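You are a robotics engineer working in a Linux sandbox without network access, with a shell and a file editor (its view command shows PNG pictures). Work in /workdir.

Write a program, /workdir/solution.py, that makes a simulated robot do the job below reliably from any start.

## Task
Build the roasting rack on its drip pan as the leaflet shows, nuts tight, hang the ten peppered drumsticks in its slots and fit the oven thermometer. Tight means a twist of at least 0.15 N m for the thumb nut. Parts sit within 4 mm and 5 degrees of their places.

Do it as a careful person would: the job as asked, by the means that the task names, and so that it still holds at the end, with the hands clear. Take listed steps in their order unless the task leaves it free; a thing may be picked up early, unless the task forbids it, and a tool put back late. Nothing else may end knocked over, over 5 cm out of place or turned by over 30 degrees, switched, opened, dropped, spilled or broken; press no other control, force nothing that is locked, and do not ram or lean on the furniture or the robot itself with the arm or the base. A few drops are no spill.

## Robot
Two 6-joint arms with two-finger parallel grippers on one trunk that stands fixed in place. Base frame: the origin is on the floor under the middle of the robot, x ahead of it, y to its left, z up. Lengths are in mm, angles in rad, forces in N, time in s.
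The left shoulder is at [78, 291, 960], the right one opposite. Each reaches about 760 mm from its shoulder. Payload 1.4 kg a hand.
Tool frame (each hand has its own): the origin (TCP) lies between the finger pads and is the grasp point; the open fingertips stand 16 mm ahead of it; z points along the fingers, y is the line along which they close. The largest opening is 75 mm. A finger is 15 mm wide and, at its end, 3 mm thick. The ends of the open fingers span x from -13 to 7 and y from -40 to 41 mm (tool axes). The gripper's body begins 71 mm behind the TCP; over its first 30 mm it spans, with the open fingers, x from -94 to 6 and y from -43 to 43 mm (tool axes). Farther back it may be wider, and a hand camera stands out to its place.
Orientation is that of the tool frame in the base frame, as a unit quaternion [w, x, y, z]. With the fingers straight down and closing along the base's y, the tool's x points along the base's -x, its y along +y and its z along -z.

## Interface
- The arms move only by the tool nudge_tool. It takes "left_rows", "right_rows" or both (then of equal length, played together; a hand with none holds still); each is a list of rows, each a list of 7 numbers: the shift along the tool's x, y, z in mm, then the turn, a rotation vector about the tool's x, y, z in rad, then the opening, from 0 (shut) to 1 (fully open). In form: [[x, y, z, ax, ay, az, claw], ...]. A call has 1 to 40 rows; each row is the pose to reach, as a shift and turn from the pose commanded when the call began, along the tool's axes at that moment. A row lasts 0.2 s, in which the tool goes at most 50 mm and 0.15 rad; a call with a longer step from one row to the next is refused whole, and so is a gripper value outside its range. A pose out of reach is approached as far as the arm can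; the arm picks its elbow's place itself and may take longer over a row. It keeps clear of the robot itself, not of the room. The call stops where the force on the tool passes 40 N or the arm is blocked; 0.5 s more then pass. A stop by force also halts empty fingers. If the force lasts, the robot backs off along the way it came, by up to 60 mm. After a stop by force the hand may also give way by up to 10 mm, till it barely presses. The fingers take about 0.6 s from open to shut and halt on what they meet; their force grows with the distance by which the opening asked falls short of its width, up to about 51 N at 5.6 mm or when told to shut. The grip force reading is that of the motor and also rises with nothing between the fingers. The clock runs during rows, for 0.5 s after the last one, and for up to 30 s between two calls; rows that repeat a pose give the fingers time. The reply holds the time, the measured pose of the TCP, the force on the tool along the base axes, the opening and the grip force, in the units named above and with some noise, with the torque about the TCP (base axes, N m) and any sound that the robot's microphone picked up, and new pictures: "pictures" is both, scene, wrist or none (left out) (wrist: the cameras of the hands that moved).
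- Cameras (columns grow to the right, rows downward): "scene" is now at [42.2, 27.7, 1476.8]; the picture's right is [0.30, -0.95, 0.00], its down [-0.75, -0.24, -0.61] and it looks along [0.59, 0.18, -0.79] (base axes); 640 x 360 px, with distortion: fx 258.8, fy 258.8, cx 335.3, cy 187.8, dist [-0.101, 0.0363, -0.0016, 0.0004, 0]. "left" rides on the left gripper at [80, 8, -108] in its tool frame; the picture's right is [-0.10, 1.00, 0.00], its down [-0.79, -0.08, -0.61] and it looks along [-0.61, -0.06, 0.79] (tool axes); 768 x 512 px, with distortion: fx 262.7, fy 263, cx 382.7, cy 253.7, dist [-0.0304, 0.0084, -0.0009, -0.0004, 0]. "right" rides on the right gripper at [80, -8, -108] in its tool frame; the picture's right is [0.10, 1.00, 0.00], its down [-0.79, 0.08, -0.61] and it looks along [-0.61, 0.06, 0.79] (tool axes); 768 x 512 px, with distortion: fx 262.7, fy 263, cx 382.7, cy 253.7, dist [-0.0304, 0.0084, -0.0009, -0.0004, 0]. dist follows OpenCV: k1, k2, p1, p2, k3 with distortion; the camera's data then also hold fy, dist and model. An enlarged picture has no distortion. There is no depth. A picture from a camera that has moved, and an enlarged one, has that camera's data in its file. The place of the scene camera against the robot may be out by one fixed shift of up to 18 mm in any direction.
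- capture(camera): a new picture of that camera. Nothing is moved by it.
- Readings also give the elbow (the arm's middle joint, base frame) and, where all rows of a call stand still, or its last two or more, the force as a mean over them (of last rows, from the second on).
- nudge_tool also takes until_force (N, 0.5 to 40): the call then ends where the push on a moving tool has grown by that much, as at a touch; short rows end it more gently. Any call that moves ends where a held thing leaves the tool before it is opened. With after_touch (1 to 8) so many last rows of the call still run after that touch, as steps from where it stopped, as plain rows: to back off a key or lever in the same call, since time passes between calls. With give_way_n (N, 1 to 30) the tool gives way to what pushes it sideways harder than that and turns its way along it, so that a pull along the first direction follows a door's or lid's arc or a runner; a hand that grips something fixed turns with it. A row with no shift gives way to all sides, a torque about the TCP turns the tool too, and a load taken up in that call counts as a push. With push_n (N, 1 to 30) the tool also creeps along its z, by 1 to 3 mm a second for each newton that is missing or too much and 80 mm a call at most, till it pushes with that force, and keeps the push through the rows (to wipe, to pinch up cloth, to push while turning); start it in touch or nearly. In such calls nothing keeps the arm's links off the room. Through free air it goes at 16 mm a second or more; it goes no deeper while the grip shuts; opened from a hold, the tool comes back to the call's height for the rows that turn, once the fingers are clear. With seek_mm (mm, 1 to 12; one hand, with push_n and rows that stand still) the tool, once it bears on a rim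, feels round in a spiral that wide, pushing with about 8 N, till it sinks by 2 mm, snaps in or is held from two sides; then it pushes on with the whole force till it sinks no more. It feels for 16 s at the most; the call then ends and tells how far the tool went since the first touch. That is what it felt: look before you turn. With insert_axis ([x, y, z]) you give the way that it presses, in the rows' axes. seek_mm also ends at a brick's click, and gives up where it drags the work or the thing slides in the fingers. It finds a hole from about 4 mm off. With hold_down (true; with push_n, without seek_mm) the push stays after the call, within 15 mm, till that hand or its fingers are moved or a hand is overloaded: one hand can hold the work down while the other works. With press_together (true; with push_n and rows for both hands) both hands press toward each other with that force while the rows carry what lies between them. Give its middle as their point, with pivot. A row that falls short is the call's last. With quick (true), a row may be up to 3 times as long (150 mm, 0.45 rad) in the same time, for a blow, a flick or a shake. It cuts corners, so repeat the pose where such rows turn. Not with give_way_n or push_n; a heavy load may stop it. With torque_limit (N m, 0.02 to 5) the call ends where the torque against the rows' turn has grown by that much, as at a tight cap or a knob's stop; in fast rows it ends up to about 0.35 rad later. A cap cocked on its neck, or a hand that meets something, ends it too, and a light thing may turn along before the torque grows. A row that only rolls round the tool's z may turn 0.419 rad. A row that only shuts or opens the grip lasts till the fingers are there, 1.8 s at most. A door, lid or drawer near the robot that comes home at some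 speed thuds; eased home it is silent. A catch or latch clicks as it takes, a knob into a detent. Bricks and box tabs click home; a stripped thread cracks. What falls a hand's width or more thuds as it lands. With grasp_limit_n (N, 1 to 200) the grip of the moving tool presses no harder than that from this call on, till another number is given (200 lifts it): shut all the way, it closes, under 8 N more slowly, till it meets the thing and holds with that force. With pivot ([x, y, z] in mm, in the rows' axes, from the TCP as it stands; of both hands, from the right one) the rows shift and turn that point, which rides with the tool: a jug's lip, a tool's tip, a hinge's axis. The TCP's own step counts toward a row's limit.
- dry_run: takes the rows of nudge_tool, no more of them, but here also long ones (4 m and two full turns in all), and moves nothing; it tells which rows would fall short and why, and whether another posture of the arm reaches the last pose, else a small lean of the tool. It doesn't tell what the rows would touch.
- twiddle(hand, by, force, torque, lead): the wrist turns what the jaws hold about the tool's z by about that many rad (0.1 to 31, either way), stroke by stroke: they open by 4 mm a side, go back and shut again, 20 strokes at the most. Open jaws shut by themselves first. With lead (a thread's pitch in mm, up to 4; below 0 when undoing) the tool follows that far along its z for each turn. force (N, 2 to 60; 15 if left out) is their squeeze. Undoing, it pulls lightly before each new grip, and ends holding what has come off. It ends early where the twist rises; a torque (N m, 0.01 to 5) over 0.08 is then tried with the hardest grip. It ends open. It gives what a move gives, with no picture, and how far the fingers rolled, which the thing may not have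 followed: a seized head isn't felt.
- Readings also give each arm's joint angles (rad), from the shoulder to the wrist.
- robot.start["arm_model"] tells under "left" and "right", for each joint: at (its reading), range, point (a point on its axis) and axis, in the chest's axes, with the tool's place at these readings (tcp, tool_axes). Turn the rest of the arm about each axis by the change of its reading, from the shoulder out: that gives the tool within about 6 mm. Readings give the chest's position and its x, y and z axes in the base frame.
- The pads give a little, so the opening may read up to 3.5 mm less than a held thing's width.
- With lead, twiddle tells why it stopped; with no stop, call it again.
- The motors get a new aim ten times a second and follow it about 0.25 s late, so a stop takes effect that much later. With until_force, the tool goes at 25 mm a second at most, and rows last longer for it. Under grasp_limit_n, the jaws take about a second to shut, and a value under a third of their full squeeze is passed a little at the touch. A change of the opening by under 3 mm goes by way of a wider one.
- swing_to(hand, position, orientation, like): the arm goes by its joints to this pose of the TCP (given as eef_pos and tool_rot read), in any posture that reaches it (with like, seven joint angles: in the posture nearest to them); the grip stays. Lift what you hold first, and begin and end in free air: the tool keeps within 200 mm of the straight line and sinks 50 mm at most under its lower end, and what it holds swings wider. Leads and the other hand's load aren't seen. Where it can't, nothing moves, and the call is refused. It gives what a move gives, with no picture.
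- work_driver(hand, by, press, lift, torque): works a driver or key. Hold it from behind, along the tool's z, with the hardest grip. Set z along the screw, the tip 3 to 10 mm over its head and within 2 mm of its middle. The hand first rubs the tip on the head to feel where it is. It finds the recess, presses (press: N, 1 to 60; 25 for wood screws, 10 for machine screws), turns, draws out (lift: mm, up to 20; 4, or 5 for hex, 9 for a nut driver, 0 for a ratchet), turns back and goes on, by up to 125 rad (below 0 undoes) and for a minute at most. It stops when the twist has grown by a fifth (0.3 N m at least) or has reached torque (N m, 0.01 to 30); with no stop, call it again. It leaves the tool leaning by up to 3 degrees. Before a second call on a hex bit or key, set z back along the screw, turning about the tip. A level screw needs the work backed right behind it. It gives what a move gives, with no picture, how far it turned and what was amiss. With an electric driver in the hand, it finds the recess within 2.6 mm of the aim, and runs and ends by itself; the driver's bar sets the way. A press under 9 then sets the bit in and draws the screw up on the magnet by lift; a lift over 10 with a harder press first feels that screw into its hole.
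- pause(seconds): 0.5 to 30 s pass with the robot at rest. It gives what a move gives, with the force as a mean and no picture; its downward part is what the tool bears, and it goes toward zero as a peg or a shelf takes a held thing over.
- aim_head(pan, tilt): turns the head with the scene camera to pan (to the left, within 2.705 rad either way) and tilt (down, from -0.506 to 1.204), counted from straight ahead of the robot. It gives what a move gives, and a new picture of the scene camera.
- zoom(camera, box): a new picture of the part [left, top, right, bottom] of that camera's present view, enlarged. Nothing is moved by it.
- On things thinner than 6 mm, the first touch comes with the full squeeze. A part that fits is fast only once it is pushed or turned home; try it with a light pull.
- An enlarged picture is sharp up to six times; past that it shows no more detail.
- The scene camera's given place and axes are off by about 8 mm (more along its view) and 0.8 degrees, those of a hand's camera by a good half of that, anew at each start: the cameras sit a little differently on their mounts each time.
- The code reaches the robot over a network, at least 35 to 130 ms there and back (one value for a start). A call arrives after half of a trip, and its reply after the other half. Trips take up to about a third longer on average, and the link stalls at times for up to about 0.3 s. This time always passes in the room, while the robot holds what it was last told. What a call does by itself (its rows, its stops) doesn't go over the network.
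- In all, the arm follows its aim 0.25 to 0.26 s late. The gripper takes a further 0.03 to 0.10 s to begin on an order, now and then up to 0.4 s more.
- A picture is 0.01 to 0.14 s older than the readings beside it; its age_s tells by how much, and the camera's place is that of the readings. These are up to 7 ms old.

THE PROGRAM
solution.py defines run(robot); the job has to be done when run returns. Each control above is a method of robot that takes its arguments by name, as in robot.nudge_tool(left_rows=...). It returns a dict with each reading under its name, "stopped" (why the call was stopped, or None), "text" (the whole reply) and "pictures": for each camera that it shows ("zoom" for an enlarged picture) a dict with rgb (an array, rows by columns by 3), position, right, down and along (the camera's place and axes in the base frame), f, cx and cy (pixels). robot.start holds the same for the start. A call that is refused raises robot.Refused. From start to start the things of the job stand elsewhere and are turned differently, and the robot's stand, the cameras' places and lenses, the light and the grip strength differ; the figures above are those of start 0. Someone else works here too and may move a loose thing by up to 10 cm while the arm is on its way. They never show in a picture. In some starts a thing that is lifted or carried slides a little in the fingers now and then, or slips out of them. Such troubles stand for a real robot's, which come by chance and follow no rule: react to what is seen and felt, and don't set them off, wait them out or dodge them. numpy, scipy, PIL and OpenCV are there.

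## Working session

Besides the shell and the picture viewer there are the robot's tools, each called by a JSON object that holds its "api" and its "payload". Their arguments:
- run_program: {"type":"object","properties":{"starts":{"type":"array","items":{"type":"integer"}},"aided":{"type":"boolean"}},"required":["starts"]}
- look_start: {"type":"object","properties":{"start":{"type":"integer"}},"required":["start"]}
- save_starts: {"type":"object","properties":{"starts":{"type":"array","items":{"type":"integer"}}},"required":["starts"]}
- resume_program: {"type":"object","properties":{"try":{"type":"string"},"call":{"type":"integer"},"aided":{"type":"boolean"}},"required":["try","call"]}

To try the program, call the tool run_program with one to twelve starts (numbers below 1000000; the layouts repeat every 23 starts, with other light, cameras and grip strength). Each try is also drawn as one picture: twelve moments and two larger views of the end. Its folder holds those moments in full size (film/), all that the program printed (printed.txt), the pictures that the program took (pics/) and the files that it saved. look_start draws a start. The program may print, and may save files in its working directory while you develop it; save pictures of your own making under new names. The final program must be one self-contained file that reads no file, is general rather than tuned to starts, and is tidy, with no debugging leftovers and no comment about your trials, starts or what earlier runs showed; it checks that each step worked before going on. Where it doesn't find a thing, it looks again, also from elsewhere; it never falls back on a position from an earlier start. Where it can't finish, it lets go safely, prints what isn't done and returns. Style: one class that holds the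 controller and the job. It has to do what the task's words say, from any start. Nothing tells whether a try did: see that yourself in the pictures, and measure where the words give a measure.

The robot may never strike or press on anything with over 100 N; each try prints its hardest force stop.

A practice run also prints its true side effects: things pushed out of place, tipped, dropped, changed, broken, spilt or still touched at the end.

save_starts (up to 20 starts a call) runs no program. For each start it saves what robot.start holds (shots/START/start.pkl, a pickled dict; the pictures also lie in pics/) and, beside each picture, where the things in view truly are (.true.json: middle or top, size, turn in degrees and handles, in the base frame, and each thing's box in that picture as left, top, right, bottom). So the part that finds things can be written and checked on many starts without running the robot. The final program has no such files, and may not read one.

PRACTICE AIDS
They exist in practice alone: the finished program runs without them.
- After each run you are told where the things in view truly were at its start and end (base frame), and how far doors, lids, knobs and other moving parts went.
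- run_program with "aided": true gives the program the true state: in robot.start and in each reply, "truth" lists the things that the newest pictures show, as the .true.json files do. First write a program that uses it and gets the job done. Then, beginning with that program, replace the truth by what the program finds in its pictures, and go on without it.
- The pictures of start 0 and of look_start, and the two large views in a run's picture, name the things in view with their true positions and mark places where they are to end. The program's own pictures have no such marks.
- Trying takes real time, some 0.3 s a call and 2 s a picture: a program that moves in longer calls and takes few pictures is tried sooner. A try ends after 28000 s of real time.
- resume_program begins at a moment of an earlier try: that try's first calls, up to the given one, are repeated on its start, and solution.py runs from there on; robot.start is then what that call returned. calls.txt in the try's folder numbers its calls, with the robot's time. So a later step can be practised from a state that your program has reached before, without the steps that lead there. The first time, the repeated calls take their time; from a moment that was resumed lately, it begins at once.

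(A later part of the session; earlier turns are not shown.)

```bash
cd /workdir; cat src/d_arm.py
```

```text
class Trouble(Exception):
    """A step that did not work."""


class RackBuilder:
    def __init__(self, robot):
        self.robot = robot
        self.random = np.random.default_rng(1)
        self.site = np.eye(4)
        self.head_error = np.eye(4)
        self.obstacles = {}
        self.parts = []
        self.arms = {hand: Record(errors=ERROR_PRIOR[0].copy(), covariance=np.diag(ERROR_PRIOR[1] ** 2),
                                  opening=FULL_OPENING, part=None, hold=None, direction=np.zeros(6),
                                  trim=np.zeros((2, 6)), seen_at=None, in_step=True) for hand in HANDS}
        self.note(robot.start)
        for hand, arm in self.arms.items():
            arm.command = arm.read
            arm.mount = inverse(arm.read) @ camera_pose(robot.start["pictures"][hand])

    # The arms' readings, and where the arms truly are

    def call(self, control, **arguments):
        return self.note(getattr(self.robot, control)(**arguments))

    def note(self, reply):
        for hand, arm in self.arms.items():
            if hand + "_eef_pos" in reply:
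                axes = Rotation.from_quat(np.roll(reply[hand + "_tool_rot"], -1)).as_matrix()
                arm.read = frame(reply[hand + "_eef_pos"], axes)
                arm.width = reply[hand + "_gripper_width"]
                arm.force, arm.torque = np.array(reply[hand + "_ft_force"]), np.array(reply[hand + "_wrist_torque"])
        return reply

    def load(self, hand):
        part = self.arms[hand].part
        return 0.0 if part is None else part.kind.weight

    def load_balls(self, hand):
        arm = self.arms[hand]
        return np.zeros((0, 4)) if arm.part is None else part_balls(arm.part.kind, arm.hold)

    def motor_joints(self, hand):
        return joints_for(shifted(self.arms[hand].read, -SHOULDER[hand]))

    def lead(self, hand):
        """How far each joint's command is ahead of the joint."""
        return joints_for(shifted(self.arms[hand].command, -SHOULDER[hand])) - self.motor_joints(hand)

    def joint_errors(self, hand, joints, lead, errors=None):
        errors = self.arms[hand].errors if errors is None else errors
        offset, sag, slack, lag, passing = errors[:30].reshape(5, 6)
        torques = gravity_torques(joints, self.load(hand))
        return offset + passing + sag * torques + slack * np.tanh(torques / 0.1) + lag * np.tanh(lead / 0.003)

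    def joints(self, hand, errors=None):
        joints = self.motor_joints(hand)
        return joints + self.joint_errors(hand, joints, self.lead(hand), errors)

    def shoulder(self, hand, errors=None):
        errors = self.arms[hand].errors if errors is None else errors
        return inverse(self.site) @ frame(SHOULDER[hand] + errors[SHOULDER_SHIFT])

    def tool(self, hand, errors=None):
        return self.shoulder(hand, errors) @ link_frames(self.joints(hand, errors))[-1]

    def camera(self, hand, errors=None):
        errors = self.arms[hand].errors if errors is None else errors
        return self.tool(hand, errors) @ nudged(self.arms[hand].mount, errors[MOUNT])

    def solve(self, hand, poses):
        return joints_for(inverse(self.shoulder(hand)) @ poses)

    def margin(self, hand, joints):
        return np.minimum(joint_margin(joints), joint_margin(joints - self.arms[hand].errors[:6]))

    # Planning

    def boxes(self, skip=()):
        """The things around, without the fixtures of these names and without these parts."""
        boxes = [each for name, group in self.obstacles.items() if name not in skip for each in group]
        for part in self.parts:
            if part.pose is not None and not any(part is other for other in skip):
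                boxes += part_boxes(part.kind, part.pose)
        return boxes

    def clearance(self, hand, joints, boxes, opening, load=np.zeros((0, 4)), graded=False):
        """For each set of joint angles: the least gap between the arm and the boxes.

        Graded, a gap counts for less the farther it is from the fingertips."""
        groups = ARM_BALLS + ((6, np.vstack([gripper_balls(hand, opening), load])),)
        frames = self.shoulder(hand) @ np.array(link_frames(joints))
        centres = np.concatenate([placed(frames[link], balls[:, :3]) for link, balls in groups], -2)
        gaps = distances(centres, boxes) - np.concatenate([balls[:, 3] for _, balls in groups])
        if graded:
            gaps /= 1 + np.minimum(np.linalg.norm(centres - placed(frames[6], [(0, 0, 12)]), axis=-1), 200) / 70
        return gaps.min(-1)

    def strain(self, hand, ways, boxes, opening, least=2.0):
        """How tight each way, a stack of tool poses, is for the arm; infinite where it cannot be taken."""
        joints = self.solve(hand, ways)
        margin = self.margin(hand, joints).min(-1)
        room = np.where(margin > 0.07, 8.0, -1)
        for k in range(ways.shape[1]):
            left = np.flatnonzero(room > least)
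            for some in np.array_split(left, len(left) // 500 + 1) if len(left) else ():
                room[some] = np.minimum(room[some], self.clearance(hand, joints[some, k], boxes, opening, graded=True))
        awkward = 0.25 * np.abs(joints[:, 0, 4:]).sum(1) + 2 * np.exp(-np.maximum(margin, 0) / 0.12)
        return np.where(room > least, 6 / np.maximum(room, 0.5) + awkward, np.inf)

    def route(self, hand, goal):
        """Corner points, as joint angles, of a free way to the goal."""
        lever = np.array([450, 450, 400, 250, 170, 110])
        ends = np.array([self.joints(hand), goal])
        around = self.boxes(), max(self.arms[hand].opening, self.arms[hand].width), self.load_balls(hand)
        tightness = self.clearance(hand, ends, *around) - 1.5

        def free(joints):
            away = np.linalg.norm((joints[:, None] - ends) * lever, axis=2)
            return self.clearance(hand, joints, *around) > np.minimum(16, (tightness + 0.06 * away).min(1))

        def passable(a, b):
            return free(np.linspace(a, b, int(np.linalg.norm((b - a) * lever) / 18) + 3)).all()

        if passable(*ends):
            return ends
        scatter = self.random.normal(size=(400, 6)) * self.random.choice([40, 80, 160], (400, 1)) / lever
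        nodes = ends[0] + (ends[1] - ends[0]) * np.clip(self.random.uniform(-0.4, 1.4, (400, 1)), 0, 1) + scatter
        tools = link_frames(np.linspace(*ends, 5))[-1]
        lifts = np.array([(back, up) for back in (0, 50) for up in (25, 50, 90, 130, 170, 220)])
        lifted = shifted(tools[:, None], lifts[:, 1:] * UP - lifts[:, :1] * tools[:, None, :3, 2])
        nodes = np.vstack([joints_for(lifted.reshape(-1, 4, 4)), nodes])
        nodes = nodes[self.margin(hand, nodes) > 0.07]
        nodes = np.vstack([ends, nodes[free(nodes)]])
        lengths = np.linalg.norm((nodes[:, None] - nodes) * lever, axis=2) + 40
        checked = set()
        for _ in range(400):
            previous = dijkstra(lengths, indices=1, return_predecessors=True)[1]
            way = [0]
            while way[-1] > 1 or len(way) == 1:
                way.append(previous[way[-1]])
            if way[-1] != 1:
                break
            for a, b in zip(way, way[1:]):
                if (a, b) not in checked and not passable(nodes[a], nodes[b]):
                    lengths[a, b] = lengths[b, a] = np.inf
                    break
                checked.add((a, b))
            else:
                return nodes[way]
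        raise Trouble("no free way for the %s arm" % hand)

    # Moving

    def send(self, hand, commands, **options):
        """Plays commanded tool poses, given in the base frame."""
        arm = self.arms[hand]
        limit = np.array([48, 0.145]) * (3 if options.get("quick") else 1)
        poses = [arm.command]
        for pose in commands:
            step = np.linalg.norm(difference(pose, poses[-1]).reshape(2, 3), axis=1)
            poses.extend(between(poses[-1], pose, int((step / limit).max()) + 1))
        poses, reply = np.array(poses[1:]), None
        while len(poses):
            relative = inverse(arm.command) @ poses[:40]
            turns = turn_of(relative[:, :3, :3])
            count = np.argmax(np.r_[np.linalg.norm(turns, axis=1) > 2.8, True])
            rows = np.c_[relative[:, :3, 3], turns, np.full(len(turns), arm.opening / FULL_OPENING)][:count]
            reply = self.call("nudge_tool", **{hand + "_rows": rows.tolist()}, **options)
            arm.command, poses = poses[count - 1], poses[count:]
            if reply["stopped"] or "short" in reply["text"]:
                arm.command, arm.in_step = arm.read, False
                break
        return reply

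    def follow(self, hand, path, learn=True, **options):
        """Goes along true joint angles, leading each joint by its friction and its errors."""
        arm = self.arms[hand]
        if not arm.in_step:
            self.get_in_step(hand)
        start = last = self.joints(hand)
        directions = []
        for joints in path:
            moving = np.abs(joints - last) > 4e-4
            arm.direction, last = np.where(moving, np.sign(joints - last), arm.direction), np.where(moving, joints, last)
            directions.append(arm.direction)
        directions = np.array(directions)
        motors = path - self.joint_errors(hand, path - arm.errors[:6], directions)
        motors += directions * friction_play(gravity_torques(motors, self.load(hand))) + load_lead(motors, self.load(hand))
        motors += np.where(directions > 0, arm.trim[1], arm.trim[0])
        reply = self.send(hand, shifted(link_frames(motors)[-1], SHOULDER[hand]), **options)
        if learn and not reply["stopped"]:
            miss = np.clip(path[-1] - self.joints(hand), -0.02, 0.02) * (np.abs(path - start).max(0) > 4e-4)
            arm.trim[(arm.direction > 0).astype(int), np.arange(6)] += 0.3 * miss
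            arm.trim = np.clip(arm.trim, -0.03, 0.03)
        return reply

    def get_in_step(self, hand):
        """After a stop the commanded pose is unknown; this sets it anew."""
        arm = self.arms[hand]
        joints, sign = self.motor_joints(hand), MIRROR[hand]
        like = [sign * joints[0], joints[1], 0, joints[2], joints[3], sign * joints[4] + np.pi / 2, sign * joints[5]]
        pose = arm.read
        try:
            self.call("swing_to", hand=hand, position=pose[:3, 3].tolist(), like=[float(v) for v in like],
                      orientation=np.roll(Rotation.from_matrix(pose[:3, :3]).as_quat(), 1).tolist())
            arm.command, arm.in_step = pose, True
        except self.robot.Refused:
            arm.in_step = False

    def travel(self, hand, goal, pace=1.0):
        """Takes the tool to a pose, or the arm to joint angles, through free air."""
        goal = goal if goal.ndim == 1 else self.solve(hand, goal)
        if self.margin(hand, goal) < 0.02:
            raise Trouble("a pose is out of the %s arm's reach" % hand)
        corners, path = self.route(hand, goal), []
        for a, b in zip(corners, corners[1:]):
            tools = link_frames(np.linspace(a, b, 9))[-1]
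            steps = np.array([np.linalg.norm(difference(*pair).reshape(2, 3), axis=1) for pair in zip(tools, tools[1:])])
            count = int(8 * (steps / [44, 0.13]).max() / pace) + 1
            shares = np.r_[0.4, np.arange(1, count) + 0.2, count, count + 0.4] / (count + 0.4)
            path.extend(a + (b - a) * shares[:, None])
        reply = self.follow(hand, np.array(path + path[-1:]))
        if reply["stopped"]:
            raise Trouble("the %s arm was stopped on its way: %s" % (hand, reply["stopped"]))

    def slide(self, hand, goal, step=12.0, learn=True, **options):
        """Takes the tool along a straight line."""
        start = self.tool(hand)
        length, angle = np.linalg.norm(difference(goal, start).reshape(2, 3), axis=1)
        path = self.solve(hand, between(start, goal, int(max(length, angle * 300) / step) + 1))
        if self.margin(hand, path)[-1] < 0 or np.isnan(path).any():
            raise Trouble("a line leaves the %s arm's reach" % hand)
        return self.follow(hand, np.vstack([path[0] + 0.7 * (self.joints(hand) - path[0]), path]), learn, **options)

    def settle(self, hand, goal, tolerance=1.0, tips=((0, 0, 10),), tries=4, height=1.0):
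        """Corrects the pose until these points of the tool are where the goal has them."""
        for attempt in range(tries + 1):
            miss = np.linalg.norm((placed(goal, tips) - placed(self.tool(hand), tips)) * [1, 1, height], axis=1).max()
            if miss < tolerance or attempt == tries:
                return miss
            self.slide(hand, goal)

    def set_jaws(self, hand, opening, force=None):
        """Opens the jaws to a width, or shuts them with a force; returns the width that they reach."""
        arm = self.arms[hand]
        if not arm.in_step:
            self.get_in_step(hand)
        arm.opening = float(np.clip(opening, 0, FULL_OPENING))
        self.send(hand, [arm.command], **({} if force is None else {"grasp_limit_n": force}))
        return arm.width

    def park(self, hand):
        resting = np.array([-MIRROR[hand] * 1.1, -0.1, 1.55, 1.1, 0, 0])
        if np.abs(self.joints(hand) - resting).max() > 0.15:
            self.travel(hand, resting)
```

```bash
cd /workdir; cat src/e_look.py src/f_find.py
```

```text
    # Looking

    def landmarks(self, eye):
        """The edges of the kit that show from this place."""
        mat = rectangle_edges((0, 0, MAT_TOP), MAT_HALF, 14, 18)
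        mat[faces(eye, mat), 2] = TABLE_TOP + 2
        rim = rectangle_edges((0, 0, PAN_RIM), PAN_HALF, 10, 12)
        sockets = [rectangle_edges((*corner, SOCKET_TOP), (10.5, 10.5), 5) for corner in CORNERS]
        fixed = np.vstack([mat[np.abs(mat[:, 1]) > 100], rim[~faces(eye, rim)]] + sockets)
        edges = [fixed[in_sight(eye, fixed[:, :3], self.boxes(skip=UNSEEN))]]
        for part in self.parts:
            if part.pose is not None and part.kind.landmark:
                outline = part_edges(part.kind, part.pose, eye, 4)[::1 if part.fitted else part.kind.landmark]
                edges.append(outline[in_sight(eye, outline[:, :3], self.boxes(skip=UNSEEN + (part,)))])
        return np.vstack(edges)

    def hand_mask(self, hand, view):
        """The part of a hand's picture that the hand and its load cover."""
        balls = np.vstack([gripper_balls(hand, self.arms[hand].width)[:-7], self.load_balls(hand)])
        return cover(np.zeros(view.image.shape[:2], np.uint8), view, placed(self.tool(hand), balls[:, :3]), balls[:, 3] + 4)

    def arms_mask(self, view):
        """The part of a picture from the head that the arms cover."""
        mask = np.zeros(view.image.shape[:2], np.uint8)
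        for hand, arm in self.arms.items():
            frames = self.shoulder(hand) @ np.array(link_frames(self.joints(hand)))
            for link, balls in ARM_BALLS + ((1, balls_along((0, 0, 0), (0, 0, 264), 45, 7)), (6, gripper_balls(hand, arm.width))):
                cover(mask, view, placed(frames[link], balls[:, :3]), balls[:, 3] + 4)
        return mask

    def picture(self, camera):
        picture = self.call("capture", camera=camera)["pictures"][camera]
        if camera == "scene":
            return make_view(picture, inverse(self.site) @ camera_pose(picture))
        self.arms[camera].read = camera_pose(picture) @ inverse(self.arms[camera].mount)
        return make_view(picture, self.camera(camera))

    def zoomed(self, camera, view, middle, half):
        size = np.array(view.image.shape[1::-1], float)
        middle = np.clip(middle, half, size - half)
        window = [int(v) for v in np.r_[middle - half, middle + half]]
        return make_view(self.call("zoom", camera=camera, box=window)["pictures"]["zoom"], view.pose)

    def enlarged(self, camera, view, points, most=5.0):
        """An enlarged picture of these points, from a camera that has not moved since the view."""
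        size = np.array(view.image.shape[1::-1], float)
        pixels = project(view, np.asarray(points, float))
        half = size / 2 * np.clip((np.ptp(pixels, axis=0) / size).max(), 1 / most, 0.9)
        return self.zoomed(camera, view, (pixels.min(0) + pixels.max(0)) / 2, half)

    def panorama(self, points):
        """A sharp picture of these points from the head, joined from enlarged ones."""
        view, times = self.survey(points)[0], 3.6
        size = np.array(view.image.shape[1::-1], float)
        pixels = project(view, np.asarray(points, float))
        low, high = np.maximum(pixels.min(0), 0), np.minimum(pixels.max(0), size)
        counts = np.ceil((high - low) * times / size * 1.05)
        focal, centre = view.focal * times, (view.centre - low) * times
        image = cv2.warpAffine(view.image, np.c_[times * np.eye(2), -low * times], tuple(int(v) for v in (high - low) * times))
        for tile in np.array(grid(*map(np.arange, counts))).T:
            part = self.zoomed("scene", view, low + (high - low) * (tile + 0.5) / counts, size / 2 / times)
            ratio = focal / part.focal
            cv2.warpAffine(part.image, np.c_[ratio * np.eye(2), centre - ratio * part.centre], image.shape[1::-1], image,
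                           cv2.INTER_LINEAR, cv2.BORDER_TRANSPARENT)
        return make_view({"rgb": image, "f": focal, "cx": centre[0], "cy": centre[1]}, view.pose)

    def learn_errors(self, hand, slopes, fit):
        """Takes over a fit of some quantities that depend on the arm's errors by these slopes."""
        arm = self.arms[hand]
        expected = slopes @ arm.covariance @ slopes.T
        gain = arm.covariance @ slopes.T @ np.linalg.inv(expected)
        arm.errors = arm.errors + gain @ fit.values
        arm.covariance = arm.covariance - gain @ (expected - fit.covariance) @ gain.T

    def rough_matches(self, view, edges, spread):
        """A few changes of a camera's pose that put the edges about where the red of the mat ends."""
        best, edges = np.zeros((1, 6)), edges[::len(edges) // 200 + 1]
        for share, blur in ((1.2, 9), (0.45, 5), (0.2, 3), (0.1, 2)):
            changes = best[self.random.integers(len(best), size=4000)]
            changes = changes + share * self.random.multivariate_normal(np.zeros(6), spread, 4000)
            poses = frame(view.pose[:3, 3] + changes[:, :3], turn(changes[:, 3:]) @ view.pose[:3, :3])
            scores = edge_scores(view, edge_field(redness(view), blur), edges_at(view.pose @ inverse(poses), edges))
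            best = changes[np.argsort(-scores)[:40]]
        return best[:12:3]

    def look(self, hand):
        """A picture from a hand, matched to the kit; the match corrects the model of the arm."""
        arm = self.arms[hand]
        view = self.picture(hand)
        joints = self.motor_joints(hand)
        if arm.seen_at is not None:
            kept = np.ones(len(arm.errors))
            kept[PASSING] = np.exp(-0.05 - 2 * np.abs(joints - arm.seen_at).max())
            arm.errors = arm.errors * kept
            arm.covariance = arm.covariance * np.outer(kept, kept) + np.diag((1 - kept ** 2) * ERROR_PRIOR[1] ** 2)
        arm.seen_at = joints
        pose = view.pose = self.camera(hand)
        view.mask = self.hand_mask(hand, view)
        slopes = np.array([difference(self.camera(hand, arm.errors + 1e-4 * probe), pose) / 1e-4
                           for probe in np.eye(len(arm.errors))]).T
        spread = slopes @ arm.covariance @ slopes.T
        doubt = np.sqrt(np.trace(spread[3:, 3:]) + np.trace(spread[:3, :3]) / 250 ** 2)
        edges = thinned(view, self.landmarks(pose[:3, 3]))

        def attempt(covariance, start, reaches):
            return fit_edges([view], lambda change, _: edges_at(pose @ inverse(nudged(pose, change)), edges),
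                             slopes @ covariance @ slopes.T, reaches, start)

        fit = attempt(arm.covariance, None, (5, 3, 2))
        if doubt > 1.0 * DEG:
            fits = [attempt(arm.covariance, start, (7, 5, 3, 2, 2)) for start in self.rough_matches(view, edges, spread)]
            fit = max([fit] + fits, key=lambda each: each.hits)
        elif fit.share < 0.72:
            wider = arm.covariance.copy()
            wider[PASSING, PASSING] += np.diag(3 * ERROR_PRIOR[1, PASSING]) ** 2
            second = attempt(wider, None, (12, 8, 5, 3, 2))
            if second.hits > max(45, 1.15 * fit.hits) and second.share > 0.55:
                fit, arm.covariance = second, wider
        view.matched = fit.hits >= 35 and fit.share > 0.5
        if view.matched:
            self.learn_errors(hand, slopes, fit)
            view.pose = self.camera(hand)
        return view

    def find_site(self):
        """Finds the mat and the pan with the head camera."""
        for pan, tilt in ((0, 1.0), (0.25, 0.95), (-0.25, 0.95)):
            picture = self.call("aim_head", pan=pan, tilt=tilt)["pictures"]["scene"]
            view = make_view(picture, camera_pose(picture))
            x, y, yaw = grid(np.arange(300, 620, 8), np.arange(-240, 240, 8), np.arange(-12, 13, 2) * DEG)
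            sites = frame(np.c_[x, y, 0 * x], spin(2, yaw))
            edges = self.landmarks(np.array([-400, 0, HEAD[2]]))
            site = sites[np.argmax(edge_scores(view, edge_field(redness(view), 3), edges_at(sites, edges[::2])))]
            edges = self.landmarks(placed(inverse(site), [view.pose[:3, 3]])[0])
            level = site @ frame((0, 0, MAT_TOP))
            fit = fit_edges([view], lambda change, _: edges_at(nudged(level, change) @ frame((0, 0, -MAT_TOP)), edges),
                            [20, 20, 12, 0.7 * DEG, 0.7 * DEG, 3 * DEG], (8, 5, 3, 2, 2))
            if fit.share > 0.5:
                self.site = nudged(site, fit.values * [1, 1, 0, 0, 0, 1])
                self.head_error = frame((0, 0, MAT_TOP)) @ inverse(nudged(level, fit.values)) @ self.site
                return fit
        raise Trouble("the mat with the pan is not in sight")

    def survey(self, points):
        """Turns the head to some points. Gives a plain and an enlarged picture, both matched to the kit."""
        way = placed(self.site, [np.mean(points, 0)])[0] - HEAD
        picture = self.call("aim_head", pan=float(np.arctan2(way[1], way[0])),
                            tilt=float(min(1.2, np.arctan2(-way[2], np.hypot(*way[:2])))))["pictures"]["scene"]
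        read = inverse(self.site) @ camera_pose(picture)
        pose = self.head_error @ read
        views = [make_view(picture, pose)]
        views.append(self.enlarged("scene", views[0], points))
        landmarks, edges = self.landmarks(pose[:3, 3]), {}
        for view in views:
            view.mask, edges[id(view)] = self.arms_mask(view), thinned(view, landmarks)
        fit = fit_edges(views, lambda change, view: edges_at(pose @ inverse(nudged(pose, change)), edges[id(view)]),
                        [3, 3, 3, 0.3 * DEG, 0.3 * DEG, 0.3 * DEG], (5, 3, 2, 2))
        if fit.hits >= 40:
            views[0].pose = views[1].pose = nudged(pose, fit.values)
            self.head_error = views[0].pose @ inverse(read)
        return views

    def calibrate(self, hand):
        """Shows the kit to a hand's camera from several postures, then finds the fingers in its pictures."""
        arm, inward = self.arms[hand], MIRROR[hand]
        way = -self.shoulder(hand)[:2, 3]
        self.set_jaws(hand, FULL_OPENING)
        for attempt in range(3):
            arm.errors, arm.covariance, views = ERROR_PRIOR[0].copy(), np.diag(ERROR_PRIOR[1] ** 2), []
            for aside, out, height, lean, roll, tilt in np.roll(VIEWPOINTS, attempt, 0):
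                heading = np.arctan2(way[1], way[0]) - inward * aside * DEG
                origin = self.shoulder(hand)[:3, 3] * [1, 1, 0] + (out * np.cos(heading), out * np.sin(heading), height)
                pose = frame(origin, pointing(heading, lean * DEG) @ spin(0, inward * tilt * DEG) @ spin(2, -inward * roll * DEG))
                if self.strain(hand, pose[None, None], self.boxes(), FULL_OPENING, least=5)[0] < np.inf:
                    self.travel(hand, pose)
                    views.append(self.look(hand))
            if sum(view.matched for view in views) >= max(4, len(views) - 1) and self.find_fingers(hand, views):
                return
        raise Trouble("the %s hand's camera could not be matched to the kit" % hand)

    def find_fingers(self, hand, views):
        arm = self.arms[hand]
        mount, edges = nudged(arm.mount, arm.errors[MOUNT]), finger_edges(arm.width)
        views = [Record(**{**vars(view), "pose": mount, "mask": None}) for view in views]
        shifts = np.array(grid(*[np.arange(-9, 9.1, 1.2)] * 3)).T
        start = shifts[np.argmax(sum(edge_scores(view, edge_field(view.soft, 1.5), edges_at(frame(-shifts), edges)) for view in views))]
        fit = fit_edges(views, lambda change, _: edges_at(mount @ inverse(nudged(mount, change)), edges),
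                        arm.covariance[MOUNT, MOUNT], (3, 2, 2), np.r_[start, 0, 0, 0])
        if fit.share > 0.5:
            self.learn_errors(hand, np.eye(len(arm.errors))[MOUNT], fit)
        return fit.share > 0.5


    # Finding the parts

    def known(self, kind, fitted=False):
        return [part for part in self.parts if part.kind is kind and part.fitted == fitted and part.pose is not None]

    def forget(self, parts):
        self.parts = [part for part in self.parts if not any(part is other for other in parts)]

    def ground(self, low, high, step=4.0):
        """Spots on whatever a part can lie on, between two corners."""
        x, y = grid(np.arange(max(low[0], -235), high[0], step), np.arange(low[1], high[1], step))

        def within(half):
            return (np.abs(x) < half[0]) & (np.abs(y) < half[1])

        spots = np.c_[x, y, np.select([within(PAN_HALF), within(MAT_HALF)], [PAN_FLOOR, MAT_TOP], TABLE_TOP)]
        if self.known(PLATE, fitted=True):
            spots = np.vstack([spots, spots[within(PLATE_HALF)] * [1, 1, 0] + PLATE_TOP * UP])
        return spots[distances(spots + 20 * UP, self.obstacles["leaflet"]) > 0]

    def unexplained(self, view, but):
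        """The view with the edges of the kit and the parts on record, but for these, masked out."""
        mask = np.zeros(view.image.shape[:2], np.uint8) if view.mask is None else view.mask.copy()
        walls = np.vstack([rectangle_edges((0, 0, z), np.subtract(PAN_HALF, inward), 4, 10)
                           for z, inward in ((PAN_RIM, 1), (PAN_RIM - 8, 3), (PAN_FLOOR, 7), (MAT_TOP, 2))])
        balls = [np.c_[walls[:, :3], np.full(len(walls), 4.5)], np.c_[CORNERS, np.full((4, 2), (770, 18))]]
        balls += [part_balls(part.kind, part.pose) + [0, 0, 0, 3 + 12 * (part.kind is PLATE)] for part in self.parts
                  if part.pose is not None and not any(part is other for other in but)]
        balls = np.vstack(balls)
        return Record(**{**vars(view), "mask": cover(mask, view, balls[:, :3], balls[:, 3])})

    def sighted(self, view, kind, spots, rests, most, but=()):
        """Fits of parts in a view that are neither on record, but for these, nor in each other's way."""
        others, found = self.boxes(skip=FIXTURES + tuple(but)), []
        for fit in search(self.unexplained(view, but) if kind is not LEG else self.unexplained(view, self.known(POST)),
                          kind, spots, rests, self.random, most):
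            balls = part_balls(kind, fit.pose)
            if fit.score > 0.33 and fit.share > 0.55 and (distances(balls[:, :3], others) > 0.4 * balls[:, 3]).all():
                found.append(fit)
                others = others + part_boxes(kind, fit.pose)
        return found[:most]

    def take_stock(self, view, kind, spots):
        """Replaces the record of the loose parts of a kind by what a view shows."""
        self.forget(self.known(kind))
        for rests in (kind.rests[:1], kind.rests) if kind is LEG else (kind.rests,):
            missing = COUNTS[kind.name] - sum(part.kind is kind for part in self.parts)
            for fit in self.sighted(view, kind, spots, rests, missing) if missing > 0 else ():
                self.parts.append(Record(kind=kind, pose=fit.pose, fitted=False, score=fit.score, share=fit.share))

    def overview(self, kinds):
        """Looks over the table with the head, for the parts of these kinds."""
        for hand in HANDS:
            self.park(hand)
        low, high = (-235, -610), (350, 520)
        view = self.panorama(corners_of((*low, TABLE_TOP), (*high, TABLE_TOP + 40)))
        for kind in kinds:
            self.take_stock(view, kind, self.ground(low, high))

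    def close_look(self, hand, part):
        """Finds a part again from the hand above it; False if it is not near its place on record."""
        kind, view = part.kind, self.look(hand)
        balls = part_balls(kind, part.pose)
        near = self.enlarged(hand, view, (balls[:, None, :3] + np.vstack([np.eye(3), -np.eye(3)]) * (balls[:, None, 3:] + 12)).reshape(-1, 3))
        near.mask = self.hand_mask(hand, near)
        fit = refit(near, kind, part.pose, resting_spread(kind), self.boxes(skip=UNSEEN + (part,)), self.random)
        if fit.share > 0.55:
            part.pose = fit.pose
            return True
        middle = middle_of(kind, part.pose)
        for fit in self.sighted(view, kind, self.ground(middle - 130, middle + 130), kind.rests, 1, but=(part,)):
            part.pose = fit.pose
            return False
        self.forget([part])
        raise Trouble("a %s is no longer where it was" % kind.name)

    def sight_plate(self, view, pose, doubt):
        """Fits the plate in a new picture from the head, which has not moved since the view; the doubt is that of its height."""
        near = self.enlarged("scene", view, placed(pose, corners_of((-170, -85, 0), (170, 85, 0))))
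        near.mask = self.arms_mask(near)
        return refit(near, PLATE, pose, np.diag([3, 3, doubt, doubt / 150, doubt / 150, 0.03]) ** 2, (), self.random)

    def check_hold(self, hand):
        """Measures how the part lies between the fingers."""
        arm = self.arms[hand]
        kind, view = arm.part.kind, self.look(hand)
        tool, balls = self.tool(hand), self.load_balls(hand)
        ends = (balls[:, None, :3] + np.vstack([np.eye(3), -np.eye(3)]) * (balls[:, None, 3:] + 8)).reshape(-1, 3)
        near = self.enlarged(hand, view, placed(tool, ends))
        near = Record(**{**vars(near), "pose": inverse(tool) @ view.pose, "mask": None})
        # The part can slide along the pads and turn about the point where they meet it.
        lever = middle_of(kind, arm.hold) - [0, 0, 8]
        slopes = np.block([[np.eye(3), np.cross(np.eye(3), lever).T], [np.zeros((3, 3)), np.eye(3)]])
        spread = slopes @ np.diag([1.5, 0.7, 1.5, 0.012, 0.04, 0.02]) ** 2 @ slopes.T
        fit = refit(near, kind, arm.hold, spread, finger_boxes(arm.width), self.random)
        if fit.share > 0.45:
            arm.hold = fit.pose
        return fit
```

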